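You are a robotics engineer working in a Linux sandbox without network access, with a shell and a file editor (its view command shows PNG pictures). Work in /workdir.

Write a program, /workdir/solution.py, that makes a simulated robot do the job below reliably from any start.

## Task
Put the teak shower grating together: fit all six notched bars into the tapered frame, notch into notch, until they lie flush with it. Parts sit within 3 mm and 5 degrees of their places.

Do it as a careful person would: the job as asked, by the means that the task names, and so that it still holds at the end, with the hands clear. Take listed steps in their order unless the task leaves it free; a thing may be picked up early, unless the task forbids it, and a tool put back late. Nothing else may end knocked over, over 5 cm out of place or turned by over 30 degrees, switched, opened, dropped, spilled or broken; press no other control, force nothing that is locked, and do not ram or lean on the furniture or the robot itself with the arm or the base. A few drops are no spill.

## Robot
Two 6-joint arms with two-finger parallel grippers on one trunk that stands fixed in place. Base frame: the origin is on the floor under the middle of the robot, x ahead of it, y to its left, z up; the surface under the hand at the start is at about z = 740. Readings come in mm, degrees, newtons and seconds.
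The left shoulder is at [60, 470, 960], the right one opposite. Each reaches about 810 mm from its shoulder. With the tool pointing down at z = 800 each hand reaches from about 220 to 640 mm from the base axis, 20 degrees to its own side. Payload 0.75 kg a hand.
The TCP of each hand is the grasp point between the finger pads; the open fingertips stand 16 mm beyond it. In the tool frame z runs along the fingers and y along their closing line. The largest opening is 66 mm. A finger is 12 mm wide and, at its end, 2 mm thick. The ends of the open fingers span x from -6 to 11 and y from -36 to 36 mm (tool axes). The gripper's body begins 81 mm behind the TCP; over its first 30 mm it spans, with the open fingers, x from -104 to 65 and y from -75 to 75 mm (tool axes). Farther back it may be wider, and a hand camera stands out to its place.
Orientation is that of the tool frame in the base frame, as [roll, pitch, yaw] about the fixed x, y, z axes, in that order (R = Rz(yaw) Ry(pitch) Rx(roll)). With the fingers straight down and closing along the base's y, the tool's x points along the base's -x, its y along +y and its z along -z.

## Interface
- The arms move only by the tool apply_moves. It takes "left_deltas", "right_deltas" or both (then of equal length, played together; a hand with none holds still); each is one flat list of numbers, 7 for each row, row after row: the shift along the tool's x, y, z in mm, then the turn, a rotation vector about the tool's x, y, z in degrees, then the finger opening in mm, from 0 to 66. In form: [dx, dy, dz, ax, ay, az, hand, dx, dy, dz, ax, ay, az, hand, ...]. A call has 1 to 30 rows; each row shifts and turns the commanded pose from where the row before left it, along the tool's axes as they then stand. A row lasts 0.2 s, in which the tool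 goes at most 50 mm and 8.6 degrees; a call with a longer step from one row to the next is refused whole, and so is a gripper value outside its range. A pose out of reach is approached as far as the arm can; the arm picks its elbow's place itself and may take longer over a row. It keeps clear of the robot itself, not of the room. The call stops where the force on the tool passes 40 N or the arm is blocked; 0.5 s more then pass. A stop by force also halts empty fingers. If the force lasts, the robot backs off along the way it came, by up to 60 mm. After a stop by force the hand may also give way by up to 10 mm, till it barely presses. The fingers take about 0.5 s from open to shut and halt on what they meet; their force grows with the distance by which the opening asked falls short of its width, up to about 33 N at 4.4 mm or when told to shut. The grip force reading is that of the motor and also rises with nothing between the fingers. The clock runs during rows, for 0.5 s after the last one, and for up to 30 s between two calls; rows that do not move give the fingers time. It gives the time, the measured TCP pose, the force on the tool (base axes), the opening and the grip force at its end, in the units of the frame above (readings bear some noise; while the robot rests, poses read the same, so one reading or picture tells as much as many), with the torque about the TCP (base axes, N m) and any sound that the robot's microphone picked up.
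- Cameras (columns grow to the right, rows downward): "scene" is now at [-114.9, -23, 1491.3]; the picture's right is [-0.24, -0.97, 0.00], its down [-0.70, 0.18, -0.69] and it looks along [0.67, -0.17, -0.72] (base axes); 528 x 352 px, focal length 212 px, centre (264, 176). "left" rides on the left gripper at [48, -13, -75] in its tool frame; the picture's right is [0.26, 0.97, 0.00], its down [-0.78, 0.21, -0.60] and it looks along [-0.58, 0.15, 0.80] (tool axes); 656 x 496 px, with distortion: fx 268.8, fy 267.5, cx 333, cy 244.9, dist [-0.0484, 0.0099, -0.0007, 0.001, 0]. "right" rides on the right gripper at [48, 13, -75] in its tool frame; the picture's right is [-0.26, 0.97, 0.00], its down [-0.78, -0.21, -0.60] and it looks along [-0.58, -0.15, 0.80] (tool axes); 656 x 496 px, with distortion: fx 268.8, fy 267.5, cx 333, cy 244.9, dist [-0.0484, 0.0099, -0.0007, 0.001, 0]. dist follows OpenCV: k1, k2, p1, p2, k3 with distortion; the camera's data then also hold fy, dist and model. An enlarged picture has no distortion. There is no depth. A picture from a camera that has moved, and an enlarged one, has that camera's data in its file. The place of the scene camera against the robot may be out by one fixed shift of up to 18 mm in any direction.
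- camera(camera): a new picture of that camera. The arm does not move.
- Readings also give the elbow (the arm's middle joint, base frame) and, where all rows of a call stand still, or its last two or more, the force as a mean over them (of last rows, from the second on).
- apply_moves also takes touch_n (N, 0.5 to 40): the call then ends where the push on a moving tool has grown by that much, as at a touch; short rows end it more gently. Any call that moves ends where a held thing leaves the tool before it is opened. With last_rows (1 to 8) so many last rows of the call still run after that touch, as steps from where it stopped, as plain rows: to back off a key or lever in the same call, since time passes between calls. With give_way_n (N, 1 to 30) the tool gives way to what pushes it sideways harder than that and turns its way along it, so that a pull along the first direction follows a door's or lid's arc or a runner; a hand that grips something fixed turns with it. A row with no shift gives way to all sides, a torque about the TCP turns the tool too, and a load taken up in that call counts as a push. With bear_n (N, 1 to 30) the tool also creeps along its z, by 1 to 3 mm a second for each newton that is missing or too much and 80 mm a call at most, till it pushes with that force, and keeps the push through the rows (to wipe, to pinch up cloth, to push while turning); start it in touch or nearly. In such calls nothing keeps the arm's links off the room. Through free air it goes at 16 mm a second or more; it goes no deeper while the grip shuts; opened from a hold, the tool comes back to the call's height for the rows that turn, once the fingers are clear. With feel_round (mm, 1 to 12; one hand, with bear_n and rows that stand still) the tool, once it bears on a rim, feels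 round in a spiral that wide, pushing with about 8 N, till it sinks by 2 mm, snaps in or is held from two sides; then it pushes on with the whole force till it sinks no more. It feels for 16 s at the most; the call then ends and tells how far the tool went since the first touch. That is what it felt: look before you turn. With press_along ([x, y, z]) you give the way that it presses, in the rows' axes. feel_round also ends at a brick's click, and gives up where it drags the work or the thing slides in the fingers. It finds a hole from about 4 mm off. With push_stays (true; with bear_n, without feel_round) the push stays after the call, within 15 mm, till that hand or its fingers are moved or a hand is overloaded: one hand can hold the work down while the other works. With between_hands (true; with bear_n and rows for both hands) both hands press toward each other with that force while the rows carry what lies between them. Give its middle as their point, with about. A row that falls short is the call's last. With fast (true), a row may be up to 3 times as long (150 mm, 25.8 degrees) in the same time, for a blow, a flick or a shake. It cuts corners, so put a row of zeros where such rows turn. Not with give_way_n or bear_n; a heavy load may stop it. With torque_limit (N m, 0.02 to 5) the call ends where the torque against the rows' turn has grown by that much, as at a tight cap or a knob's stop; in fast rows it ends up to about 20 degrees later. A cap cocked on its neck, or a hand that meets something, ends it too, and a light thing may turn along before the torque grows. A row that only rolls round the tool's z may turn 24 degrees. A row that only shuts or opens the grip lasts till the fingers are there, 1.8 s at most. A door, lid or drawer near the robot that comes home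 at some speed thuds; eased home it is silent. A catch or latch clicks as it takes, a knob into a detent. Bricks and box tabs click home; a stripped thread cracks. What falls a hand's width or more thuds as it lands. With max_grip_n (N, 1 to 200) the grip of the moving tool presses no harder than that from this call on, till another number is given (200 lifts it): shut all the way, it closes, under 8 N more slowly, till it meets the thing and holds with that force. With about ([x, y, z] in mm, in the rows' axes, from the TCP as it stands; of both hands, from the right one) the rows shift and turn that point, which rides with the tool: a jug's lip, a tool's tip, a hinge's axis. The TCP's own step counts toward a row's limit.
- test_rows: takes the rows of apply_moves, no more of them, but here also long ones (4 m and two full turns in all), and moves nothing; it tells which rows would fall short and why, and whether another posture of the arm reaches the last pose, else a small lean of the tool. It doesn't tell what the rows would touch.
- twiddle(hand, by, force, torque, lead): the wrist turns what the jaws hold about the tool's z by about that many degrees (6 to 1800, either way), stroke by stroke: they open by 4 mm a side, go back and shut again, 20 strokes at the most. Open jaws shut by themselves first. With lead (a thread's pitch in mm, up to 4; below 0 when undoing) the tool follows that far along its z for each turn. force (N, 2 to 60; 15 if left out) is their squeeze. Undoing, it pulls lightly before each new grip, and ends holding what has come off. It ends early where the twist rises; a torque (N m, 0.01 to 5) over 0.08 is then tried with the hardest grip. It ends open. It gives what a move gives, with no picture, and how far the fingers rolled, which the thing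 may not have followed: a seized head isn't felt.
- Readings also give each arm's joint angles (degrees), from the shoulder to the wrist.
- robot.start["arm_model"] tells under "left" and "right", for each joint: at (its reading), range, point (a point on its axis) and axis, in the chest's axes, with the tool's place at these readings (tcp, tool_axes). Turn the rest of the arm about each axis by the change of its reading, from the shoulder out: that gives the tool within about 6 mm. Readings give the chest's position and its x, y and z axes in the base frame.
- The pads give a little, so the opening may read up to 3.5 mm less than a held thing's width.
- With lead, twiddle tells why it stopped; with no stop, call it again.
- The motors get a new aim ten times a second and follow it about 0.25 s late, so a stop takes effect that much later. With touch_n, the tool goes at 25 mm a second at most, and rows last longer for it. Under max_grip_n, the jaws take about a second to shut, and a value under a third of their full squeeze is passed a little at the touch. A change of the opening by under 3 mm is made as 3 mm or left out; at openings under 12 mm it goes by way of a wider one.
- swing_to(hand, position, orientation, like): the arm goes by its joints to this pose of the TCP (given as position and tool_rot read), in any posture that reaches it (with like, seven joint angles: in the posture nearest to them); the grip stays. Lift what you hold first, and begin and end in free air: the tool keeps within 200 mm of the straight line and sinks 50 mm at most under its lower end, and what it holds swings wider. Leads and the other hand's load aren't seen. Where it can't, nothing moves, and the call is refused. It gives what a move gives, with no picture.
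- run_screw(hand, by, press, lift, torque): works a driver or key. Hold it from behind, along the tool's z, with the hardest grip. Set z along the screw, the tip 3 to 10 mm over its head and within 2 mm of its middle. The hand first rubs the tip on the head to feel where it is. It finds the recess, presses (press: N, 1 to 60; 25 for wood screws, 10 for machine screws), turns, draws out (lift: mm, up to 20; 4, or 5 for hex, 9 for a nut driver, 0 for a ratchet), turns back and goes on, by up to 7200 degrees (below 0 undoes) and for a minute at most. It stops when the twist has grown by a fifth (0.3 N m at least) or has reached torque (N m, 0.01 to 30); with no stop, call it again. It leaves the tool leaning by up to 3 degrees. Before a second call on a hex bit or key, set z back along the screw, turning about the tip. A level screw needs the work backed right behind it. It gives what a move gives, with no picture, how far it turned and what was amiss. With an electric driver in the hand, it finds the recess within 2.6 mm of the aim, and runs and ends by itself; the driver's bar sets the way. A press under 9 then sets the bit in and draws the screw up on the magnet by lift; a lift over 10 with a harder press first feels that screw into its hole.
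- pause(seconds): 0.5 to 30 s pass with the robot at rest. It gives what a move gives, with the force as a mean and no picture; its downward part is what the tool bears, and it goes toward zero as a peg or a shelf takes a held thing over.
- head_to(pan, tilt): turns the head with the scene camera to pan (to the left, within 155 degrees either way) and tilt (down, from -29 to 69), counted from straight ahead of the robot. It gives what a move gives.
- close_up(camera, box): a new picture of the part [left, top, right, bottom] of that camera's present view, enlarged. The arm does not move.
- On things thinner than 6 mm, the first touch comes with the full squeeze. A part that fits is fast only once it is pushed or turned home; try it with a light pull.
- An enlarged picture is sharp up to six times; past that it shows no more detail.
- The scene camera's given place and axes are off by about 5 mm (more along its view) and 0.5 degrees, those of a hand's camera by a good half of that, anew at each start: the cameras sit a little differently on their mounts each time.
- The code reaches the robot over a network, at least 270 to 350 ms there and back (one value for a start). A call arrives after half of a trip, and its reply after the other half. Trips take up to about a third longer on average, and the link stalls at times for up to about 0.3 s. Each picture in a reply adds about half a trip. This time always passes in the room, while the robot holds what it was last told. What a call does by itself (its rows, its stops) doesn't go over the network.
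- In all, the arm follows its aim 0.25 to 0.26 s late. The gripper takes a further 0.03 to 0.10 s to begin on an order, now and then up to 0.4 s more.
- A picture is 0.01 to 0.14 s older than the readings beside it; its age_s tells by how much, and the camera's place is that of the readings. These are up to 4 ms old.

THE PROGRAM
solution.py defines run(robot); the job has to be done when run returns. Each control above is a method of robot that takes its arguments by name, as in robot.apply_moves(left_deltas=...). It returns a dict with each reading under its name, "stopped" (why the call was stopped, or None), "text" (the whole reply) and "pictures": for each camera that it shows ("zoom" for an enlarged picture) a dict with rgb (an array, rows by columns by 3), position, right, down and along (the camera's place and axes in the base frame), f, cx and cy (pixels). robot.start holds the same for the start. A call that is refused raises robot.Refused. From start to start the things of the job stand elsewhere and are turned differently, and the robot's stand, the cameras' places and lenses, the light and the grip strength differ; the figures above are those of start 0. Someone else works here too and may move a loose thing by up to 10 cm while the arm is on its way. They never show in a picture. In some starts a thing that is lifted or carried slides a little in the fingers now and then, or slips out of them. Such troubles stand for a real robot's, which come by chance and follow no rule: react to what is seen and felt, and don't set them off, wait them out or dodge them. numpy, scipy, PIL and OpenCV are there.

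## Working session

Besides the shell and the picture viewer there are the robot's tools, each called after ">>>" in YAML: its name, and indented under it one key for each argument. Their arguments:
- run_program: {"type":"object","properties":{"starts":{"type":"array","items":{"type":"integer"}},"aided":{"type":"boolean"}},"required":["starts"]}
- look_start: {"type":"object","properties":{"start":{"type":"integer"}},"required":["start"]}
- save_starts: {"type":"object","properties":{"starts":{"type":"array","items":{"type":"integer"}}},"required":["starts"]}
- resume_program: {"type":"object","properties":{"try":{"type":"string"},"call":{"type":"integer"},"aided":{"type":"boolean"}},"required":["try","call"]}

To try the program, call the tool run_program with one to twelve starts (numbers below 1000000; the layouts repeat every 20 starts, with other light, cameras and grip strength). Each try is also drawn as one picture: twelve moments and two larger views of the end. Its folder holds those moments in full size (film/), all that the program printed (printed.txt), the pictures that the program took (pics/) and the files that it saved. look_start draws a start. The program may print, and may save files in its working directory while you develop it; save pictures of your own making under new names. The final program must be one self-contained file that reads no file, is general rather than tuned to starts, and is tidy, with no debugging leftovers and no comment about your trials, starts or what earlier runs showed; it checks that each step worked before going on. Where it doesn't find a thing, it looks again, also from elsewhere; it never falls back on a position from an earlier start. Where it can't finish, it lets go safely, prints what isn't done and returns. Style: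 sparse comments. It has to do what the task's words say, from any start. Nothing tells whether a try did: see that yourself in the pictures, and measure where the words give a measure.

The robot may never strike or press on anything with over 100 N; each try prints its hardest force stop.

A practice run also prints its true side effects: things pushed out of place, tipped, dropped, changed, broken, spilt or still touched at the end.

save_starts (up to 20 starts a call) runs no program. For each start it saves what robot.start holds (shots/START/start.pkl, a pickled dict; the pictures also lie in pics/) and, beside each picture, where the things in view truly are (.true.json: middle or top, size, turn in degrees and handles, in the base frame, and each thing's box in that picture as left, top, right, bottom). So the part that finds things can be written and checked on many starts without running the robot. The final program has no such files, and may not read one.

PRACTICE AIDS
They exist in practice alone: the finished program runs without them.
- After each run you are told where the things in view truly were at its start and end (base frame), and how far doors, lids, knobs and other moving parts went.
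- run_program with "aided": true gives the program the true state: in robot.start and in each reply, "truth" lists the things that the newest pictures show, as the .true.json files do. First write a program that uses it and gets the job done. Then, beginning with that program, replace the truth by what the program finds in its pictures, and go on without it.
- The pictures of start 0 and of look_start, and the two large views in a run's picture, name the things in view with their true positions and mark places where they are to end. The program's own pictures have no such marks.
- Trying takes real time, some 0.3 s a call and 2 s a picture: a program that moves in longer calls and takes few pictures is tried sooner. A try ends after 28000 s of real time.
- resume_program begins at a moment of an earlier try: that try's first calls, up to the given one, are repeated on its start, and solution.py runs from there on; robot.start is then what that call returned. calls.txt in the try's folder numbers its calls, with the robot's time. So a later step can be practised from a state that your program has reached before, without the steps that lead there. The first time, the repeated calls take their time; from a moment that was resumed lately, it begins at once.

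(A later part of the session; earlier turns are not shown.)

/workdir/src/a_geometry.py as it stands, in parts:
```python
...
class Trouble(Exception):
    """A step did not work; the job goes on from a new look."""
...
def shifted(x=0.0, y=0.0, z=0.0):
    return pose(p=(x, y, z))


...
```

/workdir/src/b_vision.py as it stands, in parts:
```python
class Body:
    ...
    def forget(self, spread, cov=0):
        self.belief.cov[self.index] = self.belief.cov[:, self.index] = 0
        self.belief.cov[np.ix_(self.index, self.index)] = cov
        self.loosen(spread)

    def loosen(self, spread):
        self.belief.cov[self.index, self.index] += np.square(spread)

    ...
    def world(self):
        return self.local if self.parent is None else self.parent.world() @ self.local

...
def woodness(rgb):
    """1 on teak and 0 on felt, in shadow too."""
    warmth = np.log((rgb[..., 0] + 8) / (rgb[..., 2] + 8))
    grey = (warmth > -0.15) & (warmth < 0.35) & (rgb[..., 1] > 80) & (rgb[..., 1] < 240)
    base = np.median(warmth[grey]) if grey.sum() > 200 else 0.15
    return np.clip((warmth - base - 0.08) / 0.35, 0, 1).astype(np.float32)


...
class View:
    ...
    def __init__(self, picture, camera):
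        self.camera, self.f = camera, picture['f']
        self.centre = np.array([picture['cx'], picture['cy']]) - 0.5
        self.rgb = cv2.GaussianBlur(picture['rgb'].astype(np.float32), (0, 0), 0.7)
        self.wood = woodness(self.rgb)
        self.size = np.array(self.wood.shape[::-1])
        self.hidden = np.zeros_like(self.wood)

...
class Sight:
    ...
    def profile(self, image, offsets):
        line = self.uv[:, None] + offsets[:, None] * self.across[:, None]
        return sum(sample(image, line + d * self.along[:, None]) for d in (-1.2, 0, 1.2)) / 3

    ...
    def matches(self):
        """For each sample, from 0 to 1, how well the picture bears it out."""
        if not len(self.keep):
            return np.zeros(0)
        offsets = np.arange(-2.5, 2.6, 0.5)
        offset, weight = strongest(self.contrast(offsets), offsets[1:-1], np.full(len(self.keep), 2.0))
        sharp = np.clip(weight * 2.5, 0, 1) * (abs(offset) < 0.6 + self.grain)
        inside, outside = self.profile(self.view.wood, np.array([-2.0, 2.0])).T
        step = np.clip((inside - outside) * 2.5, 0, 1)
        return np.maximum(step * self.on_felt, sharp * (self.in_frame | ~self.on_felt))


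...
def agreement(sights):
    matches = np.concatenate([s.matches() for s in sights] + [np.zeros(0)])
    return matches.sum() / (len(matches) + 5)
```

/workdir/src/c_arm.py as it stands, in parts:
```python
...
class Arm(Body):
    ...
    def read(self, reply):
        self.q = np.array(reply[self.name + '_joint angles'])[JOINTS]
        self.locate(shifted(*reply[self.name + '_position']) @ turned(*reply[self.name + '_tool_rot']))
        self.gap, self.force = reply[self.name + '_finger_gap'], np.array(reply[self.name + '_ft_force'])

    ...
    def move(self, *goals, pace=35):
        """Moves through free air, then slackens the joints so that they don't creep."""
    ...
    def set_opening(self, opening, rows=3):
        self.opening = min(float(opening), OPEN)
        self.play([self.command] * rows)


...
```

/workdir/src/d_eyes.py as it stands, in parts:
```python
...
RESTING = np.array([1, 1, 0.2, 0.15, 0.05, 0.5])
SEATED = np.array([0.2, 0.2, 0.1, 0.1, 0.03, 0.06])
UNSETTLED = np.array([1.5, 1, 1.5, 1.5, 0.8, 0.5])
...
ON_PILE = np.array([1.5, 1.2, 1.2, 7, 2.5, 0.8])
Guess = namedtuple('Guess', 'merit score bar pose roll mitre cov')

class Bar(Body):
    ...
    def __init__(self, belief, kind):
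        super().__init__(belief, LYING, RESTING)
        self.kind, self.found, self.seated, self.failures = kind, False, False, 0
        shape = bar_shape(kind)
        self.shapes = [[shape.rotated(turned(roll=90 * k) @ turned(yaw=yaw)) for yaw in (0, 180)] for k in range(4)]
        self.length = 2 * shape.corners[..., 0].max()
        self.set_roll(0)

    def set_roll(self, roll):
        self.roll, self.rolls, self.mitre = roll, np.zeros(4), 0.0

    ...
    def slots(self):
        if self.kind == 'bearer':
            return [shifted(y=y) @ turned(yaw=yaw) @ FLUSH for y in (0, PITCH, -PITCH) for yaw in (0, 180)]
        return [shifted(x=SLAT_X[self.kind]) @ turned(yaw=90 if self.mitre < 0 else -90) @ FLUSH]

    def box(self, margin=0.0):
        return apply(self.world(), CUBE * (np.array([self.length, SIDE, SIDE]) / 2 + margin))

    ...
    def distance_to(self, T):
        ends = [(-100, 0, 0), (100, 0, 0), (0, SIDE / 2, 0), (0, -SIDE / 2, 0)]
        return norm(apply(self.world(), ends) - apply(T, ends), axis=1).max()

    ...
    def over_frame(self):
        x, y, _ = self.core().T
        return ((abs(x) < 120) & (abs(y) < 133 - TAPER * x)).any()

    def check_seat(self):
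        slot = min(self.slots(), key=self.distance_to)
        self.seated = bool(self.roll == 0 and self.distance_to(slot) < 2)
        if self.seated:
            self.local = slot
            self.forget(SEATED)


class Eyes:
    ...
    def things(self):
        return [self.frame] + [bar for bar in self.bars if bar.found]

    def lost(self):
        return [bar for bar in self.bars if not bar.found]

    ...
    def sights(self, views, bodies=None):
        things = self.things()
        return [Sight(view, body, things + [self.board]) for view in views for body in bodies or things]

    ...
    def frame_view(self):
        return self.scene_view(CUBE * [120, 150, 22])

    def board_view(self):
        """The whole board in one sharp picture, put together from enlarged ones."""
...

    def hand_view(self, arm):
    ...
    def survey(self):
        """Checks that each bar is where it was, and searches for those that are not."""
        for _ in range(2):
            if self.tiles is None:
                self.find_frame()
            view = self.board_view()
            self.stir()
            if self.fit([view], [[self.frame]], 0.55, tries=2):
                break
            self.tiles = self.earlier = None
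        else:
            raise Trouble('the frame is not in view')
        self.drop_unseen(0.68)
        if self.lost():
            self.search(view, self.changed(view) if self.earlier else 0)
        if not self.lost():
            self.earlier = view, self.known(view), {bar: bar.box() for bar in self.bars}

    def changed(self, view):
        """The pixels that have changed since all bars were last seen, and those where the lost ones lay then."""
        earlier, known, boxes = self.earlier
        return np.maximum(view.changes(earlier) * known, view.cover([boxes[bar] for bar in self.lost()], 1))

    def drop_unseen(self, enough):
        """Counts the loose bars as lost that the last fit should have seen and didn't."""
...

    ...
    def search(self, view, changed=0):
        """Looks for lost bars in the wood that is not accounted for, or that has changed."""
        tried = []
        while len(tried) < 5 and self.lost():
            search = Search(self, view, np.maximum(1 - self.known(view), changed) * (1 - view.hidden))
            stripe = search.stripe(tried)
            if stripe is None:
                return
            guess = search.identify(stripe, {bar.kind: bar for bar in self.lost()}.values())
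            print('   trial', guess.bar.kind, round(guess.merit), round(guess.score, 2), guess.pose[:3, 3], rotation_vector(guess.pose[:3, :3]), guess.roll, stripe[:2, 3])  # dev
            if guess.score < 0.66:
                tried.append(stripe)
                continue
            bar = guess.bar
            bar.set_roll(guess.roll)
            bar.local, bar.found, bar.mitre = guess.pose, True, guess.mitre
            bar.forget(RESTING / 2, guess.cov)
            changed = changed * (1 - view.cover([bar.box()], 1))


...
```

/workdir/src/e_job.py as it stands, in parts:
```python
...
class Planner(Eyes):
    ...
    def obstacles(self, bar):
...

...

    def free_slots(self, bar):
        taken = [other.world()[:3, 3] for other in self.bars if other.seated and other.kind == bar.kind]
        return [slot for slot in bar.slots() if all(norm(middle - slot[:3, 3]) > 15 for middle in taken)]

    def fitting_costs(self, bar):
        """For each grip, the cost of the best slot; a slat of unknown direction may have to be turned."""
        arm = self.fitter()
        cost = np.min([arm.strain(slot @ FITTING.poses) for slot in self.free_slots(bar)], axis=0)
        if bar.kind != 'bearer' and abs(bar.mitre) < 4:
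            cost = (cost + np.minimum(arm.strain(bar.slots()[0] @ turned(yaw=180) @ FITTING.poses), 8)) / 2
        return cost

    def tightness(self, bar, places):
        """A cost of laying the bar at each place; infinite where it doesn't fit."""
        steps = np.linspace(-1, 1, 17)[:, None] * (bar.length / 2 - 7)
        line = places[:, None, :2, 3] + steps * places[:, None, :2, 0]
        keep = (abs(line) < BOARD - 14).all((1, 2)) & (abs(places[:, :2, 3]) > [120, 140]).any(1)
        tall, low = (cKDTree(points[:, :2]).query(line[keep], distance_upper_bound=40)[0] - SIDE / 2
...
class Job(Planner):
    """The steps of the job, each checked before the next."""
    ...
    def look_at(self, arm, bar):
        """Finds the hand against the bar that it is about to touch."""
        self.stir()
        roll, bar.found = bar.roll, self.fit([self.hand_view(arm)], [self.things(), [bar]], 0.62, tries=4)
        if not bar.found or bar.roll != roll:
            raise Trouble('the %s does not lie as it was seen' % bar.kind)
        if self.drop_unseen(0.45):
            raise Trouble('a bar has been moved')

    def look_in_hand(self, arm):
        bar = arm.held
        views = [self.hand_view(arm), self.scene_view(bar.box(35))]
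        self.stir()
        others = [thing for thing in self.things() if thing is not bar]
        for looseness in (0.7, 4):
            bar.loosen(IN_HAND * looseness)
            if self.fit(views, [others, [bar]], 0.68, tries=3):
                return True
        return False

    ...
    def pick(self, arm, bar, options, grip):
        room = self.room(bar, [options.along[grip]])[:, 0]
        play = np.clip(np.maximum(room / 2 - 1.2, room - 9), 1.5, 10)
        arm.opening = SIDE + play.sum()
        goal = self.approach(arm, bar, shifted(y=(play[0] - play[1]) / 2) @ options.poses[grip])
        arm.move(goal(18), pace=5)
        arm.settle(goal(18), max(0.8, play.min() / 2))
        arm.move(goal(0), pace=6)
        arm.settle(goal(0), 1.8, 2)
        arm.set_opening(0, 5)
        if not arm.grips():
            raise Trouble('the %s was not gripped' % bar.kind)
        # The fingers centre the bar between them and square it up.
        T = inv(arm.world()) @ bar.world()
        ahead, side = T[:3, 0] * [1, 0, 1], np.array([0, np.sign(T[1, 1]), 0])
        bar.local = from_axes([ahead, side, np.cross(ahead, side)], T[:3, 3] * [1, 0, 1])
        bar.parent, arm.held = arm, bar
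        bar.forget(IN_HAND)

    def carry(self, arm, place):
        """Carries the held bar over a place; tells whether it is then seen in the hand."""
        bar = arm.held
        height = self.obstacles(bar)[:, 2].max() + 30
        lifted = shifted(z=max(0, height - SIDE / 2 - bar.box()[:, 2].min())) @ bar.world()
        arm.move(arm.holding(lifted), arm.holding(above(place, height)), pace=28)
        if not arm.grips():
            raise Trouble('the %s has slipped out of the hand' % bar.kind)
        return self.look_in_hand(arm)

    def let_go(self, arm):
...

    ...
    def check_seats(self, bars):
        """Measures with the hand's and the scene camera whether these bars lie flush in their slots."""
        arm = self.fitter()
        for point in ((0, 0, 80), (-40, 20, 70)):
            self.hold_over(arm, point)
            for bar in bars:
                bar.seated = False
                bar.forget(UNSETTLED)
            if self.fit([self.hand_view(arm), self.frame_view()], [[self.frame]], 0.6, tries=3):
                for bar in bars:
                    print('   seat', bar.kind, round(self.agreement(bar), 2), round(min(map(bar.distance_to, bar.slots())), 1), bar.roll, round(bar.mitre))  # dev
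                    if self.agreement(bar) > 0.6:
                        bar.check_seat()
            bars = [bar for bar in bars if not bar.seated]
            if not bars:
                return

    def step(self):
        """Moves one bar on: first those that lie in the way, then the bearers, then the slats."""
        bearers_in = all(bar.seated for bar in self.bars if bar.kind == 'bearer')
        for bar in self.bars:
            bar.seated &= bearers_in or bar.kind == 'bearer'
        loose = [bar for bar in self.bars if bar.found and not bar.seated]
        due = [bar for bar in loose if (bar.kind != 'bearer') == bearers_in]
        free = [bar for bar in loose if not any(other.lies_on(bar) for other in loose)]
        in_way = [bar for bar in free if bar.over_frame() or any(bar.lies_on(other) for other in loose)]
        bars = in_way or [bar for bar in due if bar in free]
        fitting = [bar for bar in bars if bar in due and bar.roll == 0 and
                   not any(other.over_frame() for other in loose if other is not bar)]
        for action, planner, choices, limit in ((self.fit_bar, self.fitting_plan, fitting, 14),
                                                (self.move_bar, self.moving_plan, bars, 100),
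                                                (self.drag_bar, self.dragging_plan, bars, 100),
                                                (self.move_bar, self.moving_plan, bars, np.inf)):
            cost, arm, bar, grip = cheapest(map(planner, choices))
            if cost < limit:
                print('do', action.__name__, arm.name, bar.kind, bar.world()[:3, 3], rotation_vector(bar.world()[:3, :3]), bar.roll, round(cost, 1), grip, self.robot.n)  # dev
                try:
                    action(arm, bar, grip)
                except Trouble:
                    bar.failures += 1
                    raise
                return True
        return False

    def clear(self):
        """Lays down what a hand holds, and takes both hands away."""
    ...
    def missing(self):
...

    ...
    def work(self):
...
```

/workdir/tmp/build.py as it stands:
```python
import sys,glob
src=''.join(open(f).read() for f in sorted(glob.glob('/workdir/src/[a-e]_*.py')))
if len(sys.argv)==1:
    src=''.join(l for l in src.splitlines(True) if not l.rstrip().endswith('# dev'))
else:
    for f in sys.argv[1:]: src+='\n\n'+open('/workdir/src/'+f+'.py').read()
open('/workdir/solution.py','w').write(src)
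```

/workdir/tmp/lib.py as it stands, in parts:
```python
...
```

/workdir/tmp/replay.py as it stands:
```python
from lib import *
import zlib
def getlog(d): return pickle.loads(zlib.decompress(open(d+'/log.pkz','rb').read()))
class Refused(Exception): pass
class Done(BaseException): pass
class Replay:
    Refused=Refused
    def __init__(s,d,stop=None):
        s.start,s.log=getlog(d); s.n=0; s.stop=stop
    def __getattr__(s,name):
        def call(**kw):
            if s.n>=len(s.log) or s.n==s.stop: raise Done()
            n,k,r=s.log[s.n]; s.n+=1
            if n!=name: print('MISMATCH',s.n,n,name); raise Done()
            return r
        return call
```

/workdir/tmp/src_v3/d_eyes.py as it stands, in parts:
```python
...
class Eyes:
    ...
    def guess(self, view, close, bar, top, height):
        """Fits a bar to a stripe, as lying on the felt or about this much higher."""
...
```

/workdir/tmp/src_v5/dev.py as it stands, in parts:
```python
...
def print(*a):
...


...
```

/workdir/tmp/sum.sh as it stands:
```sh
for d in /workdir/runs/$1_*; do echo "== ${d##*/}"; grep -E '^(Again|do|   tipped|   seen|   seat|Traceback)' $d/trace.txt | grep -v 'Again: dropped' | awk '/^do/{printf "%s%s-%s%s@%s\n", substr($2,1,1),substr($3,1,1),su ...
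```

View /workdir/tmp/m.png

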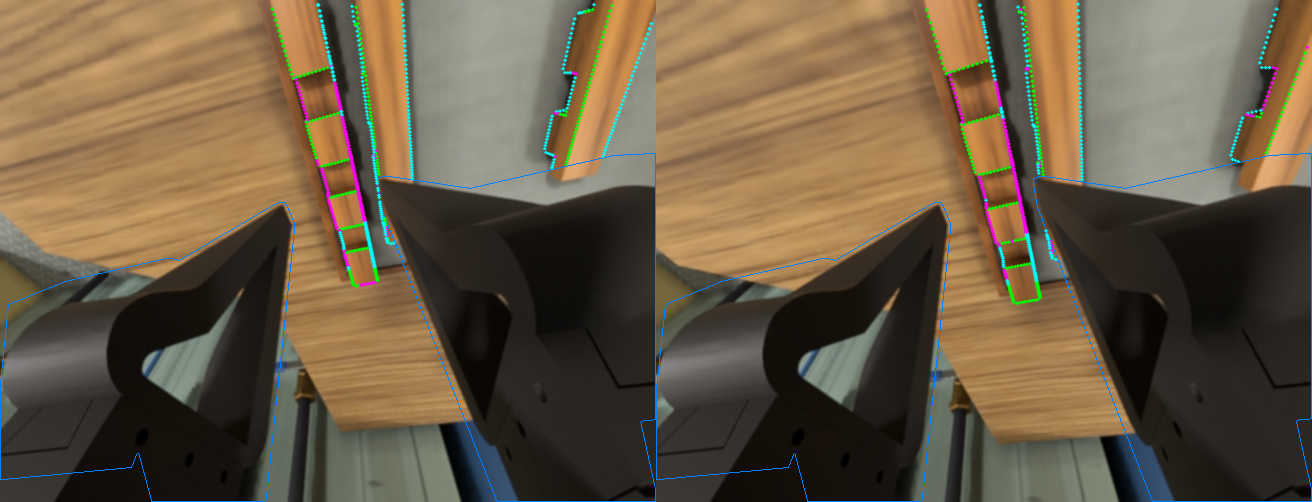

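```bash
cd /workdir && python3 - <<'E'
p='src/b_vision.py'; s=open(p).read()
s=s.replace('''        inside, outside = self.profile(self.view.wood, np.array([-2.0, 2.0])).T
        step = np.clip((inside - outside) * 2.5, 0, 1)
''','''        (inside, outside), (lit, shade) = (self.profile(image, np.array([-2.0, 2.0])).T
                                           for image in (self.view.wood, self.view.red))
        # Felt in deep shadow takes on the colour of the wood.
        step = np.clip((inside - outside * (shade > 0.4 * lit)) * 2.5, 0, 1)
''')
s=s.replace("        self.wood = woodness(self.rgb)\n","        self.wood, self.red = woodness(self.rgb), self.rgb[..., 0].copy()\n")
open(p,'w').write(s)
E
cd tmp && cat > t26.py <<'E'
from replay import *
import io,contextlib
d=sys.argv[1]; stop=int(sys.argv[2])
r=Replay('../runs/'+d,stop); job=Job(r); ims=[]
fit=job.fit
def spy(views,vital,enough=0.7,tries=1):
    ok=fit(views,vital,enough,tries)
    print('FIT',r.n,ok,[round(float(agreement([s for s in job.seen if s.body in g])),2) for g in vital])
    return ok
job.fit=spy
try: job.work()
except Done: pass
E
python3 t26.py 018_start17 16 | cut -c1-200
```

```text
FIT 8 True [0.96]
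FIT 12 True [0.96]
   trial medium slat 110 0.88 [  0.26 274.13 -15.03] [0.01 0.01 0.06] 0 [ -8. 273.]
   trial short slat 118 0.96 [   0.24 -219.45  -15.02] [-0.02  0.01  0.01] 0 [   0. -219.]
   trial bearer 126 0.93 [ 10.09 214.29 -15.03] [0.02 0.01 0.02] 0 [  8. 213.]
   trial bearer 125 0.91 [-43.76 353.15 -15.04] [0.01 0.01 2.55] 0 [-44. 351.]
   trial long slat 105 0.81 [   0.26 -339.21  -15.04] [-0.02  0.   -0.07] 0 [ -22. -335.]
   trial bearer 95 0.72 [  65.11 -376.66  -15.  ] [-0.    0.01  1.25] 0 [  38. -367.]
survey [('bea', [65, -377, -15], 0, 0), ('bea', [-44, 353, -15], 0, 0), ('bea', [10, 214, -15], 0, 0), ('lon', [0, -339, -15], 0, 9), ('med', [0, 274, -15], 0, 0), ('sho', [0, -219, -15], 0, -8)]
do fit_bar right bearer [  65.11 -376.66  -15.  ] [-0.    0.01  1.25] 0 0.8 10 12
FIT 15 True [0.87, 0.82]
```

```bash
cd /workdir && python3 - <<'E'
p='src/d_eyes.py'; s=open(p).read()
s=s.replace("bar.forget(RESTING / 2, guess.cov)","bar.forget(RESTING / 2, guess.cov * min(1 + bar.failures, 4))")
open(p,'w').write(s)
p='src/e_job.py'; s=open(p).read()
s=s.replace('''        roll, bar.found = bar.roll, self.fit([self.hand_view(arm)], [self.things(), [bar]], 0.62, tries=4)
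''','''        roll, tries = bar.roll, 4 + 2 * min(bar.failures, 3)
        bar.found = self.fit([self.hand_view(arm)], [self.things(), [bar]], 0.62, tries)
''')
open(p,'w').write(s)
E
cat > src/x_lose.py <<'E'
def experiment(robot):
    job = Job(robot)
    check, done = job.check_seats, set()
    def losing(bars):
        check(bars)
        if len(bars) == 1 and bars[0].kind not in done:
            done.add(bars[0].kind)
            bars[0].seated = bars[0].found = False
            print('Again LOSE', bars[0].kind)
    job.check_seats = losing
    job.work(); print('All' if job.finished else 'Not', job.missing())
E
python3 tmp/build.py dev x_lose
```

```text
(no output)
```

>>> run_program:
  starts: [17,6]

```text
start 17: the program ran to its end; ended at 2345 s after 1007 calls; force stops 0; side effects: none; picture: runs/022_start17/film.png
truly, at the start (base frame, mm): notched teak bearer middle [411.0, 204.0, 763.0], turned -88.0 degrees; notched teak bearer middle [520.0, -528.0, 763.0], turned -89.0 degrees; notched teak bearer middle [465.0, 65.0, 763.0], turned -90.0 degrees; long teak cross slat middle [455.0, -490.0, 763.0], turned 0.0 degrees; medium teak cross slat middle [455.0, 125.0, 763.0], turned 180.0 degrees; short teak cross slat middle [455.0, -370.0, 763.0], turned 180.0 degrees; teak grating frame middle [455.0, -150.0, 765.0], turned -90.0 degrees; grating work board middle [455.0, -150.0, 750.0], turned -90.0 degrees
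truly, at the end (base frame, mm): notched teak bearer middle [454.0, -99.0, 767.0], turned -90.0 degrees; notched teak bearer middle [454.0, -199.0, 767.0], turned -90.0 degrees; notched teak bearer middle [454.0, -149.0, 767.0], turned -90.0 degrees; long teak cross slat middle [404.0, -149.0, 767.0], turned -90.0 degrees; medium teak cross slat middle [454.0, -149.0, 767.0], turned -90.0 degrees; short teak cross slat middle [504.0, -149.0, 767.0], turned -90.0 degrees
Not ['medium slat', 'short slat']
calls 1007 cpu 887

start 6: the program ran to its end; ended at 2991 s after 1178 calls; force stops 0; side effects: none; picture: runs/022_start6/film.png
truly, at the start (base frame, mm): notched teak bearer middle [445.0, 185.0, 763.0], turned -90.0 degrees; notched teak bearer middle [455.0, -430.0, 763.0], turned -90.0 degrees; notched teak bearer middle [465.0, 65.0, 763.0], turned -90.0 degrees; long teak cross slat middle [455.0, -490.0, 763.0], turned 0.0 degrees; medium teak cross slat middle [455.0, 125.0, 763.0], turned 180.0 degrees; short teak cross slat middle [409.0, -358.0, 763.0], turned 175.0 degrees; teak grating frame middle [455.0, -150.0, 765.0], turned -90.0 degrees; grating work board middle [455.0, -150.0, 750.0], turned -90.0 degrees
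truly, at the end (base frame, mm): notched teak bearer middle [473.0, -250.0, 767.0], turned -98.0 degrees; notched teak bearer middle [458.0, -349.0, 767.0], turned -98.0 degrees; notched teak bearer middle [465.0, -300.0, 771.0], turned -98.0 degrees; long teak cross slat middle [403.0, -612.0, 751.0], turned 173.0 degrees; medium teak cross slat middle [458.0, 125.0, 763.0], turned -179.0 degrees; short teak cross slat middle [514.0, -307.0, 769.0], turned -98.0 degrees; teak grating frame middle [465.0, -300.0, 765.0], turned -98.0 degrees
Not ['long slat', 'medium slat']
calls 1178 cpu 1369
```

```bash
cd /workdir && bash tmp/sum.sh 022 | cut -c1-3500
```

```text
== 022_start17
fr-bea@12|Again LOSE bearer|fr-bea@55|ml-bea@102|fr-bea@135|ml-bea@180|fr-bea@211|fr-sho@254|Again LOSE short slat|fr-lon@310|Again LOSE long slat|mr-lon@357|a bar has been moved 363|mr-lon@369|a bar has been moved 375|mr-sho@387|the short slat not as seen 390|fr-lon@407|fr-sho@452|the short slat not as seen 455|ml-med@472|fr-med@516|Again LOSE medium slat|fr-sho@574|the short slat not as seen 579|fr-sho@596|the short slat not as seen 601|fr-sho@652|the short slat not as seen 657|fr-sho@674|the short slat not as seen 679|fr-sho@713|the short slat not as seen 718|mr-sho@752|the short slat not as seen 757|mr-med@780|the medium slat not as seen 783|fr-sho@800|the short slat not as seen 805|mr-sho@822|the short slat not as seen 827|fr-sho@844|the short slat was not gripped 861|mr-med@870|the medium slat not as seen 873|fr-sho@890|the short slat was not gripped 907|mr-med@916|the medium slat not as seen 919|mr-med@925|the medium slat was not gripped 936|dr-med@951|a bar has been moved 954|
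== 022_start6
fr-bea@12|Again LOSE bearer|fr-bea@51|ml-bea@90|fr-bea@125|SLIP|fr-bea@146|ml-bea@197|SLIP|ml-bea@224|fr-bea@257|fr-sho@311|SLIP|fr-lon@340|SLIP|fr-sho@363|Again LOSE short slat|fr-sho@410|the short slat not as seen 413|mr-shor1@425|the short slat not as seen 428|fr-sho@434|the short slat not as seen 437|fr-sho@443|the short slat not as seen 446|fr-sho@458|the short slat not as seen 461|fr-sho@467|mr-lonr1@507|fr-lon@541|Again LOSE long slat|fr-lon@584|stopped in row 11 (right hand): the arm was blocked; the commanded pose is now the measure|fr-lon@642|the long slat not as seen 645|fr-lon@657|the long slat not as seen 660|fr-lon@672|the long slat not as seen 678|mr-med@693|the medium slat not as seen 696|fr-lon@711|the long slat not as seen 714|fr-lon@729|the long slat not as seen 732|fr-lon@747|the long slat not as seen 750|fr-lon@765|the long slat not as seen 768|fr-lon@777|the long slat not as seen 780|fr-med@795|the medium slat not as seen 798|fr-med@813|the medium slat not as seen 816|mr-lon@831|the long slat not as seen 834|mr-med@849|the medium slat not as seen 852|mr-med@867|the medium slat not as seen 870|fr-lon@885|the long slat was not gripped 906|fr-lon@931|the long slat not as seen 937|fr-lon@949|the long slat was not gripped 970|fr-lon@985|the long slat was not gripped 1006|fr-lon@1021|the long slat not as seen 1027|fr-lon@1039|the long slat not as seen 1042|fr-lon@1054|a bar has been moved 1057|fr-lon@1069|the long slat was not gripped 1090|fr-lon@1108|fr-lon@1173|the long slat not as seen 1176|
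```

View /workdir/runs/022_start6/film.png

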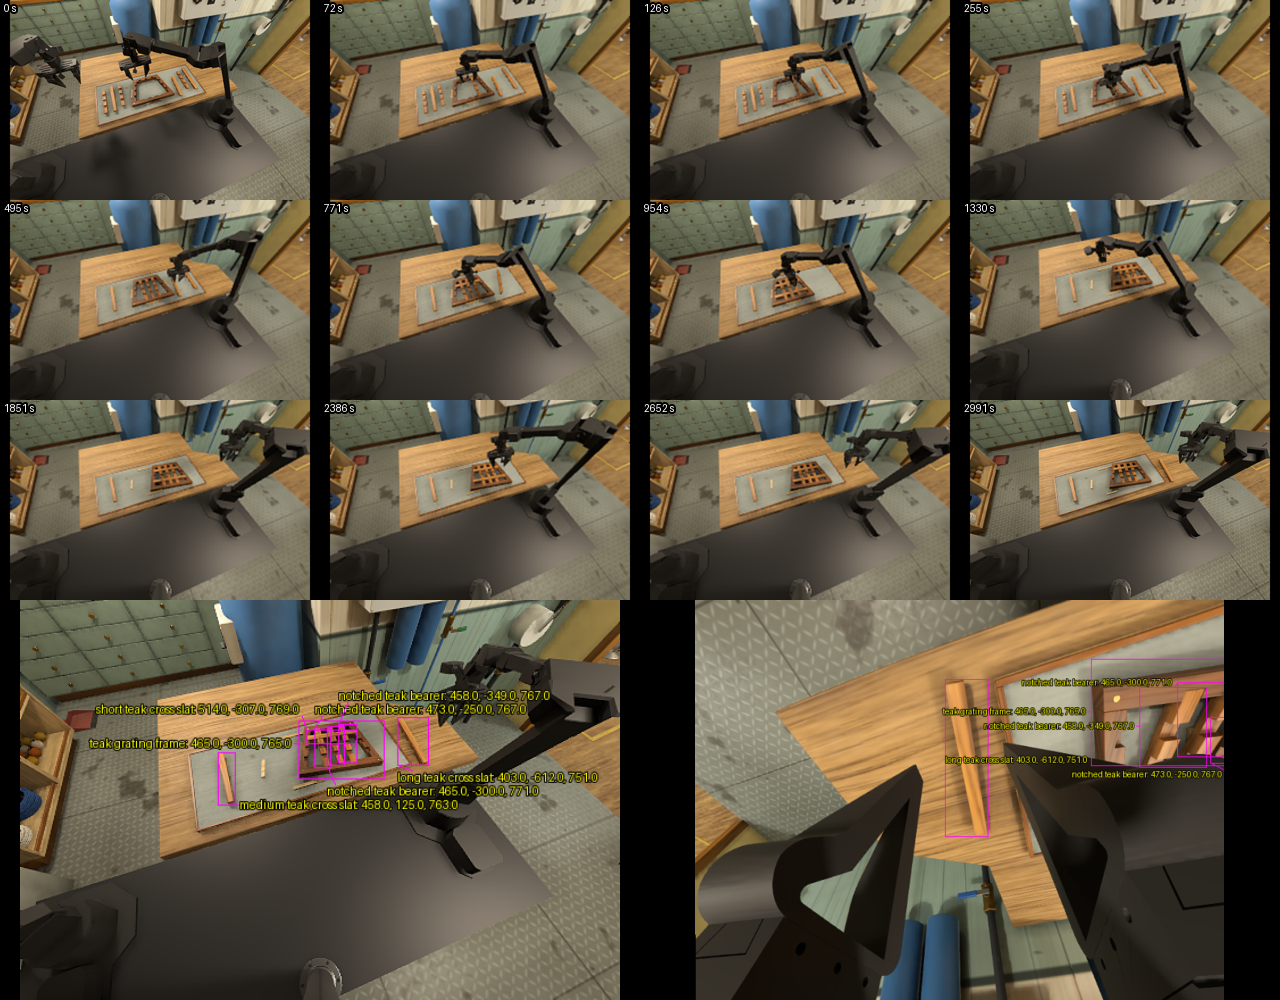

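```bash
cd /workdir && awk '/LOSE long/{p=1} p{print; n++} n>26{exit}' runs/022_start6/trace.txt | cut -c1-200; echo ......; awk '/LOSE short/{p=1} p{print; n++} n>22{exit}' runs/022_start17/trace.txt | cut -c1-200; cd tmp; python3 - <<'E'
from replay import *
s,log=getlog('../runs/022_start6')
for i in range(584,622):
    n,k,r=log[i]
    if n=='close_up': print(i+1,k['camera'],end='; '); continue
    if 'right_position' in r: print(i+1,n,len(k.get('right_deltas',[]))//7,r['right_position'],r['right_ft_force'],r['right_finger_gap'],(r['stopped'] or '')[:40])
E
```

```text
Again LOSE long slat
   trial long slat 64 0.74 [-56.2   -0.89  -3.41] [12.41 12.54 89.4 ] 0 [-44. -21.]
survey [('lon', [-56, -1, -3], 0, -12), ('med', [0, 274, -15], 0, -92)]
do fit_bar right long slat [-56.2   -0.89  -3.41] [12.41 12.54 89.4 ] 0 1.1 12 584
   STOP 602 stopped in row 11 (right hand): the arm was blocked; the commanded pose is now the measured one
A step failed: stopped in row 11 (right hand): the arm was blocked; the commanded pose is now the measured one
Again: stopped in row 11 (right hand): the arm was blocked; the commanded pose is now the measured one 602
   trial medium slat -17 0.34 [-154.08 -221.2   -11.5 ] [-29.5  -32.94  90.94] 0 [-158. -195.]
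   trial long slat 16 0.5 [  12.76 -248.23  -12.  ] [-35.98  -2.02   6.46] 0 [  34. -243.]
   trial medium slat -71 0.05 [ -30.66 -360.76  -15.  ] [-0.   -0.    2.95] 3 [ -60. -363.]
   trial medium slat 52 0.64 [147.59 268.66 -11.23] [-34.64 -39.32  90.79] 0 [136. 275.]
   trial medium slat -66 0.03 [  33.02 -358.16  -15.01] [-0.   -0.    3.04] 2 [  50. -359.]
   trial medium slat -4 0.08 [-153.89 -229.11  -15.  ] [-0.   -0.   90.25] 0 [-150. -247.]
   trial long slat 21 0.55 [  19.04 -253.13  -13.48] [-8.34 -0.01  6.44] 0 [  28. -253.]
   trial medium slat -43 0.07 [-137.18 -259.38  -11.68] [-18.42 -21.03  98.41] 0 [-134. -269.]
   trial medium slat -66 0.01 [  29.41 -337.06  -15.  ] [  0.     0.   160.49] 0 [  30. -335.]
   trial medium slat 17 0.53 [ -58.99 -261.86  -12.86] [-8.26 -0.97  6.6 ] 0 [ -82. -265.]
   trial medium slat -34 0.01 [-153.2  -147.51   -7.13] [-14.03 -22.51  94.33] 1 [-152. -171.]
   trial medium slat -36 0.17 [-129.54 -255.61  -15.  ] [ -0.     0.   103.25] 0 [-130. -251.]
   trial long slat 26 0.61 [-158.96  -75.42   -7.22] [ 3.79 -5.15 97.16] 0 [-158.  -61.]
   trial long slat -59 0.09 [ -61.85 -292.6   -15.  ] [  0.   0. 132.] 0 [ -88. -281.]
   trial medium slat -78 0.07 [ -96.96 -253.52  -15.  ] [  0.     0.   119.74] 0 [-106. -265.]
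   trial medium slat 32 0.0 [147.77 267.59 -11.16] [-35.32 -39.72  90.46] 0 [140. 245.]
   trial long slat -57 0.0 [116.22 229.35 -15.02] [-0.    0.   93.34] 3 [100. 203.]
   trial medium slat -22 0.26 [133.66 241.31 -11.82] [-39.57 -32.85  74.61] 0 [120. 233.]
   trial medium slat -22 0.32 [-141.26  191.84  -15.  ] [ 0.01  0.02 96.49] 0 [-134.  181.]
   trial long slat 16 0.61 [-52.02   4.85   6.59] [-14.45 -21.05  89.48] 0 [-48.   7.]
......
Again LOSE short slat
   trial short slat 52 0.63 [39.44 -0.67  0.35] [ 0.06  0.41 89.73] 0 [58.  1.]
   trial short slat 37 0.46 [36.01 -0.9   4.06] [-5.59  6.78 82.46] 0 [40. -7.]
   trial short slat 34 0.58 [32.47 14.   14.59] [-19.65 -46.87  91.56] 0 [46. 33.]
   trial short slat -49 0.02 [  54.14 -104.33  -15.03] [-0.   -0.01 90.75] 0 [  58. -109.]
   trial short slat -20 0.35 [32.73 91.28 14.41] [-33.33 -33.35  85.36] 0 [ 58. 111.]
   trial short slat 27 0.62 [15.26 22.7  14.26] [-30.04 -31.41  88.19] 0 [50. -1.]
   trial short slat -10 0.57 [-11.91  21.81   4.19] [-1.22 10.45  0.28] 0 [30. 23.]
   trial short slat -12 0.0 [-30.15 -21.86   1.93] [-5.44 13.35 -1.04] 0 [-36. -25.]
   trial short slat -17 0.0 [ 11.73 -20.38  18.21] [-5.54 14.16 -1.13] 0 [ 74. -25.]
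   trial short slat -12 0.0 [17.18 24.66 12.36] [-14.16 -18.12  99.04] 1 [42. 35.]
survey [('lon', [2, -340, -15], 0, 68), ('med', [-1, 274, -15], 0, -58), ('sho', False, 0, -76)]
do fit_bar right long slat [   2.11 -339.91  -15.11] [-0.15  0.05  0.3 ] 0 0.8 0 310
   in hand 24.8 2.7 77 0
   slide [-6.46 -7.51 21.38] [-0.19  3.23  0.08] [ 0.6 -3.2 14. ]
   slide [ 1.16 -5.47 18.27] [-0.49  3.14  0.08] [-5.9 -2.9  0.1]
   slide [ 0.85 -7.34 10.49] [-0.37  0.1   0.02] [-0.5 -2.5 11.8]
   slide [-0.28  1.13  8.69] [-0.19 -0.01 -0.08] [-3.7 -8.   3.1]
   slide [-0.26 -0.5  -0.2 ] [ 0.02 -0.01 -0.09] [-1.8 -0.4 13.8]
   slide [-0.35 -0.46 -0.32] [ 0.22 -0.11 -0.09] [ 3.5  3.5 18.6]
   slide [-0.42 -0.5  -0.17] [ 0.11 -0.21 -0.09] [ 0.7  2.1 10.6]
   seen True [-0.21 -0.81  0.17] 0.93 0.9
   seat long slat 0.94 1.0 0 80
585 apply_moves 18 [417.5, -170.8, 847.4] [-3.3, -2.6, 0.6] 42.2 
586 apply_moves 1 [417.8, -171.3, 847.2] [1.9, 1.3, -0.3] 42.2 
587 right; 588 apply_moves 4 [407.5, -172.2, 802.6] [0.3, -0.2, 0.8] 42.2 
589 apply_moves 1 [407.3, -172.9, 801.4] [2.0, 0.8, 0.6] 42.2 
590 right; 591 apply_moves 3 [408.0, -169.9, 795.5] [-3.0, -2.2, 1.1] 42.2 
592 apply_moves 1 [407.9, -170.4, 795.0] [1.8, 1.6, -0.1] 42.2 
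593 apply_moves 4 [401.5, -170.6, 776.8] [0.4, 0.6, 1.3] 42.2 
594 apply_moves 1 [401.6, -171.2, 776.7] [-0.6, -1.3, 0.2] 42.2 
595 apply_moves 2 [403.3, -168.3, 780.3] [-0.3, 0.4, -1.4] 42.2 
596 apply_moves 1 [402.5, -168.8, 778.9] [2.8, 1.7, -0.9] 42.2 
597 apply_moves 5 [404.3, -170.0, 778.7] [-0.1, -0.3, 0.7] 22.0 
598 apply_moves 6 [397.6, -172.7, 807.9] [3.6, 2.0, -7.7] 21.3 
599 apply_moves 1 [397.7, -172.5, 807.9] [0.8, 0.3, -2.8] 21.3 
600 right; 601 scene; 602 apply_moves 11 [399.0, -321.1, 812.4] [-12.2, -1.4, -2.6] 33.8 stopped in row 11 (right hand): the arm 
603 apply_moves 4 [403.6, -320.6, 813.9] [-0.5, -0.7, 0.1] 40.3 
604 apply_moves 4 [415.6, -313.6, 844.5] [-0.7, -0.5, -3.0] 40.3 
605 apply_moves 1 [421.3, -311.3, 848.4] [-1.6, -0.5, -0.9] 40.3 
606 apply_moves 10 [296.5, -611.5, 962.7] [-0.8, 0.1, -2.7] 40.3 
607 apply_moves 1 [289.3, -604.4, 960.9] [1.2, -1.0, -0.2] 40.3 
608 scene; 609 scene; 610 scene; 611 scene; 612 head_to 0 [288.7, -603.7, 960.3] [1.4, -1.7, -0.4] 40.3 
614 scene; 615 scene; 616 scene; 617 scene; 618 scene; 619 apply_moves 4 [321.0, -529.3, 925.2] [-1.4, 0.7, 0.2] 66.1 
620 apply_moves 1 [317.5, -523.3, 923.6] [2.5, -1.2, -0.1] 66.1 
621 right; 622 apply_moves 8 [326.9, -266.4, 924.0] [-1.6, -1.7, -1.3] 66.1 
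```

```bash
cd /workdir/tmp && cat > t27.py <<'E'
from replay import *
import io,contextlib
# agreement of bars in slots, filled and empty, in the first and last board views
for d in sys.argv[1:]:
    r=Replay('../runs/'+d); job=Job(r)
    with contextlib.redirect_stdout(io.StringIO()):
        job.clear(); job.search=lambda *a:None; job.survey()
    g0=[i for i,(n,k,_) in enumerate(r.log) if n=='close_up'][1]
    groups=[i for i,(n,k,_) in enumerate(r.log) if n=='close_up' and k==r.log[g0][1]]
    out=[]
    for g in (groups[0],groups[-5],groups[-1]):
        r.n=g
        for i,b in enumerate(job.bars):
            b.local=b.slots()[2*i if i<3 else 0]; b.found=False; b.forget(SEATED)
        view=job.board_view(); job.base.loosen([1,1,0,0,0,.1]); job.fit([view],[[job.frame]],0.3,2)
        row=[]
        for b in job.bars:
            a=agreement(job.sights([view],[b])); b.found=a>0.5; row.append('%.2f'%a)
        out.append(' '.join(row))
    print(d[-2:],' | '.join(out),flush=True)
E
python3 t27.py 019_start20 019_start21 019_start22 019_start23 019_start24 019_start25 018_start17 018_start19
```

```text
20 0.13 0.12 0.16 0.12 0.15 0.18 | 0.71 0.68 0.71 0.95 0.46 0.93 | 0.60 0.54 0.58 0.93 0.91 0.90
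21 0.17 0.13 0.14 0.19 0.20 0.20 | 0.82 0.83 0.85 0.93 0.47 0.57 | 0.64 0.60 0.63 0.92 0.93 0.87
22 0.12 0.12 0.12 0.15 0.17 0.18 | 0.91 0.88 0.93 0.41 0.46 0.50 | 0.64 0.62 0.59 0.94 0.95 0.93
23 0.15 0.16 0.19 0.20 0.19 0.27 | 0.83 0.79 0.82 0.46 0.52 0.87 | 0.66 0.60 0.65 0.93 0.91 0.93
24 0.13 0.14 0.14 0.19 0.19 0.21 | 0.92 0.90 0.96 0.43 0.49 0.56 | 0.62 0.63 0.60 0.96 0.95 0.91
25 0.15 0.11 0.14 0.20 0.17 0.23 | 0.94 0.12 0.95 0.34 0.35 0.41 | 0.59 0.56 0.64 0.95 0.91 0.93
17 0.12 0.11 0.12 0.15 0.15 0.17 | 0.90 0.87 0.94 0.40 0.43 0.50 | 0.61 0.59 0.60 0.93 0.90 0.89
19 0.14 0.13 0.16 0.18 0.17 0.22 | 0.72 0.70 0.77 0.95 0.47 0.93 | 0.60 0.55 0.62 0.94 0.88 0.90
```

```bash
cd /workdir && python3 - <<'E'
p='src/d_eyes.py'; s=open(p).read()
s=s.replace("self.kind, self.found, self.seated, self.failures = kind, False, False, 0","self.kind, self.found, self.seated, self.failures, self.checks = kind, False, False, 0, 0")
s=s.replace('''    def check_seat(self):
        slot = min(self.slots(), key=self.distance_to)
        self.seated = bool(self.roll == 0 and self.distance_to(slot) < 2)
        if self.seated:
            self.local = slot
            self.forget(SEATED)
''','''    def in_slot(self, within):
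        return self.roll == 0 and min(map(self.distance_to, self.slots())) < within

    def seat(self):
        self.local, self.seated, self.checks = min(self.slots(), key=self.distance_to), True, 0
        self.forget(SEATED)
''')
s=s.replace('''        self.drop_unseen(0.68)
        if self.lost():
''','''        self.drop_unseen(0.68)
        self.search_slots(view)
        if self.lost():
''')
s=s.replace('''    def changed(self, view):
''','''    def free_slots(self, bar):
        taken = [other.world()[:3, 3] for other in self.bars
                 if other is not bar and other.kind == bar.kind and other.found and other.in_slot(5)]
        return [slot for slot in bar.slots() if all(norm(middle - slot[:3, 3]) > 15 for middle in taken)]

    def search_slots(self, view):
        """Finds the lost bars that have come to lie in a slot."""
        for bar in self.lost()[::-1]:
            bar.set_roll(0)
            for bar.local in self.free_slots(bar):
                if bar.checks < CHECKS and agreement(self.sights([view], [bar])) > 0.78:
                    bar.found = True
                    bar.forget(UNSETTLED)
                    break

    def changed(self, view):
''')
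s=s.replace("Guess = namedtuple(","# So often a bar that seems to lie in its slot is measured, before it is taken out again.\nCHECKS = 3\nGuess = namedtuple(")
open(p,'w').write(s)

p='src/e_job.py'; s=open(p).read()
old=s[s.index("    def free_slots(self, bar):"):s.index("    def fitting_costs(self, bar):")]
s=s.replace(old,'')
s=s.replace("        bar.parent, arm.held = arm, bar\n","        bar.parent, arm.held, bar.checks = arm, bar, 0\n")
s=s.replace('''        bar = arm.held
        height = self.obstacles(bar)[:, 2].max() + 30
''','''        bar = arm.held
        if bar.over_frame() and bar.box()[:, 2].min() < -3:
            self.draw_out(arm)
        height = self.obstacles(bar)[:, 2].max() + 30
''')
s=s.replace('''    def carry(self, arm, place):
''','''    def draw_out(self, arm):
        """Lifts the held bar a little, and puts it back if it is wedged and brings the frame along."""
        bar, start = arm.held, arm.world()
        arm.move(shifted(z=14) @ start, pace=4)
        if not self.fit([self.frame_view()], [[self.frame]], 0.7):
            arm.move(start, pace=4)
            self.let_go(arm)
            bar.found = False
            raise Trouble('the %s is wedged' % bar.kind)
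        print('Again drawn', round(self.agreement(self.frame), 2))  # dev

    def carry(self, arm, place):
''')
s=s.replace('''                    if self.agreement(bar) > 0.6:
                        bar.check_seat()
            bars = [bar for bar in bars if not bar.seated]
            if not bars:
                return
''','''                    if self.agreement(bar) > 0.6 and bar.in_slot(2):
                        bar.seat()
            bars = [bar for bar in bars if not bar.seated]
            if not bars:
                return
        for bar in bars:
            bar.checks += 1
''')
s=s.replace('''        bearers_in = all(bar.seated for bar in self.bars if bar.kind == 'bearer')
''','''        unsure = [bar for bar in self.bars if bar.found and not bar.seated and bar.in_slot(4) and bar.checks < CHECKS]
        if unsure:
            print('Again unsure', [bar.kind for bar in unsure])  # dev
            self.check_seats(unsure)
            return True
        bearers_in = all(bar.seated for bar in self.bars if bar.kind == 'bearer')
''')
open(p,'w').write(s)
E
grep -n "bar.seated &=" -B3 -A22 src/e_job.py
```

```text
354-            return True
355-        bearers_in = all(bar.seated for bar in self.bars if bar.kind == 'bearer')
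356-        for bar in self.bars:
357:            bar.seated &= bearers_in or bar.kind == 'bearer'
358-        loose = [bar for bar in self.bars if bar.found and not bar.seated]
359-        due = [bar for bar in loose if (bar.kind != 'bearer') == bearers_in]
360-        free = [bar for bar in loose if not any(other.lies_on(bar) for other in loose)]
361-        in_way = [bar for bar in free if bar.over_frame() or any(bar.lies_on(other) for other in loose)]
362-        bars = in_way or [bar for bar in due if bar in free]
363-        fitting = [bar for bar in bars if bar in due and bar.roll == 0 and
364-                   not any(other.over_frame() for other in loose if other is not bar)]
365-        for action, planner, choices, limit in ((self.fit_bar, self.fitting_plan, fitting, 14),
366-                                                (self.move_bar, self.moving_plan, bars, 100),
367-                                                (self.drag_bar, self.dragging_plan, bars, 100),
368-                                                (self.move_bar, self.moving_plan, bars, np.inf)):
369-            cost, arm, bar, grip = cheapest(map(planner, choices))
370-            if cost < limit:
371-                print('do', action.__name__, arm.name, bar.kind, bar.world()[:3, 3], rotation_vector(bar.world()[:3, :3]), bar.roll, round(cost, 1), grip, self.robot.n)  # dev
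372-                try:
373-                    action(arm, bar, grip)
374-                except Trouble:
375-                    bar.failures += 1
376-                    raise
377-                return True
378-        return False
379-
```

```bash
cd /workdir && python3 - <<'E'
p='src/e_job.py'; s=open(p).read()
a=s.index("        unsure = [bar for bar in self.bars if bar.found and not bar.seated"); b=s.index("        bearers_in = all(")
s=s[:a]+s[b:]
s=s.replace('''        free = [bar for bar in loose if not any(other.lies_on''','''        unsure = [bar for bar in due if bar.in_slot(4) and bar.checks < CHECKS]
        if unsure:
            print('Again unsure', [bar.kind for bar in unsure])  # dev
            self.check_seats(unsure)
            return True
        free = [bar for bar in loose if not any(other.lies_on''')
open(p,'w').write(s)
E
cat > src/x_early.py <<'E'
def experiment(robot):
    job = Job(robot)
    rng = np.random.default_rng(int(abs(robot.start['left_position'][0]) * 10))
    insert, done = job.insert, set()
    def early(arm, slot, way):
        bar = arm.held
        if bar in done or (bar.kind == 'bearer' and rng.random() < 0.4):
            done.add(bar)
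            return insert(arm, slot, way)
        done.add(bar)
        k, count, press = int(rng.choice([0, 0, 0, 1, 2, 3, 4])), [0], arm.press
        def pressing(*a):
            if count[0] == k:
                arm.set_opening(30, 3); arm.set_opening(30, 2)
                arm.move(shifted(z=30) @ arm.world(), pace=8); arm.set_opening(0, 4)
                print('Again EARLY', bar.kind, k)
                raise Trouble('dropped')
            count[0] += 1
            press(*a)
        arm.press = pressing
        try:
            return insert(arm, slot, way)
        finally:
            del arm.press
    job.insert = early
    job.work(); print('All' if job.finished else 'Not', job.missing())
E
python3 tmp/build.py dev x_early
```

```text
(no output)
```

>>> run_program:
  starts: [17,6,4]

```text
start 17: the program ran to its end; ended at 1111 s after 611 calls; force stops 0; side effects: none; picture: runs/023_start17/film.png
truly, at the start (base frame, mm): notched teak bearer middle [411.0, 204.0, 763.0], turned -88.0 degrees; notched teak bearer middle [520.0, -528.0, 763.0], turned -89.0 degrees; notched teak bearer middle [465.0, 65.0, 763.0], turned -90.0 degrees; long teak cross slat middle [455.0, -490.0, 763.0], turned 0.0 degrees; medium teak cross slat middle [455.0, 125.0, 763.0], turned 180.0 degrees; short teak cross slat middle [455.0, -370.0, 763.0], turned 180.0 degrees; teak grating frame middle [455.0, -150.0, 765.0], turned -90.0 degrees; grating work board middle [455.0, -150.0, 750.0], turned -90.0 degrees
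truly, at the end (base frame, mm): notched teak bearer middle [455.0, -99.0, 767.0], turned -90.0 degrees; notched teak bearer middle [454.0, -199.0, 767.0], turned -90.0 degrees; notched teak bearer middle [454.0, -149.0, 767.0], turned 90.0 degrees; long teak cross slat middle [455.0, -490.0, 763.0], turned 0.0 degrees; medium teak cross slat middle [455.0, 125.0, 763.0], turned 180.0 degrees; short teak cross slat middle [504.0, -156.0, 778.0], turned -90.0 degrees
Not ['long slat', 'medium slat', 'short slat']
calls 611 cpu 228

start 6: the program ran to its end; ended at 2223 s after 1142 calls; force stops 0; side effects: none; picture: runs/023_start6/film.png
truly, at the start (base frame, mm): notched teak bearer middle [445.0, 185.0, 763.0], turned -90.0 degrees; notched teak bearer middle [455.0, -430.0, 763.0], turned -90.0 degrees; notched teak bearer middle [465.0, 65.0, 763.0], turned -90.0 degrees; long teak cross slat middle [455.0, -490.0, 763.0], turned 0.0 degrees; medium teak cross slat middle [455.0, 125.0, 763.0], turned 180.0 degrees; short teak cross slat middle [409.0, -358.0, 763.0], turned 175.0 degrees; teak grating frame middle [455.0, -150.0, 765.0], turned -90.0 degrees; grating work board middle [455.0, -150.0, 750.0], turned -90.0 degrees
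truly, at the end (base frame, mm): notched teak bearer middle [456.0, -100.0, 767.0], turned -90.0 degrees; notched teak bearer middle [455.0, -201.0, 767.0], turned -90.0 degrees; notched teak bearer middle [456.0, -151.0, 767.0], turned -90.0 degrees; long teak cross slat middle [406.0, -150.0, 767.0], turned -90.0 degrees; medium teak cross slat middle [456.0, -151.0, 767.0], turned -90.0 degrees; short teak cross slat middle [506.0, -151.0, 767.0], turned -90.0 degrees
All []
calls 1142 cpu 558

start 4: the program ran to its end; ended at 986 s after 649 calls; force stops 0; side effects: none; picture: runs/023_start4/film.png
truly, at the start (base frame, mm): notched teak bearer middle [395.0, 185.0, 763.0], turned -90.0 degrees; notched teak bearer middle [405.0, -430.0, 763.0], turned -90.0 degrees; notched teak bearer middle [415.0, 65.0, 763.0], turned -90.0 degrees; long teak cross slat middle [415.0, -505.0, 763.0], turned 175.0 degrees; medium teak cross slat middle [405.0, 125.0, 763.0], turned 180.0 degrees; short teak cross slat middle [405.0, -370.0, 763.0], turned 180.0 degrees; teak grating frame middle [405.0, -150.0, 765.0], turned -90.0 degrees; grating work board middle [405.0, -150.0, 750.0], turned -90.0 degrees
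truly, at the end (base frame, mm): notched teak bearer middle [405.0, -100.0, 767.0], turned -90.0 degrees; notched teak bearer middle [405.0, -200.0, 767.0], turned -90.0 degrees; notched teak bearer middle [405.0, -150.0, 767.0], turned -90.0 degrees; long teak cross slat middle [355.0, -150.0, 767.0], turned -90.0 degrees; medium teak cross slat middle [405.0, -150.0, 767.0], turned -90.0 degrees; short teak cross slat middle [455.0, -149.0, 767.0], turned -90.0 degrees
All []
calls 649 cpu 52
```

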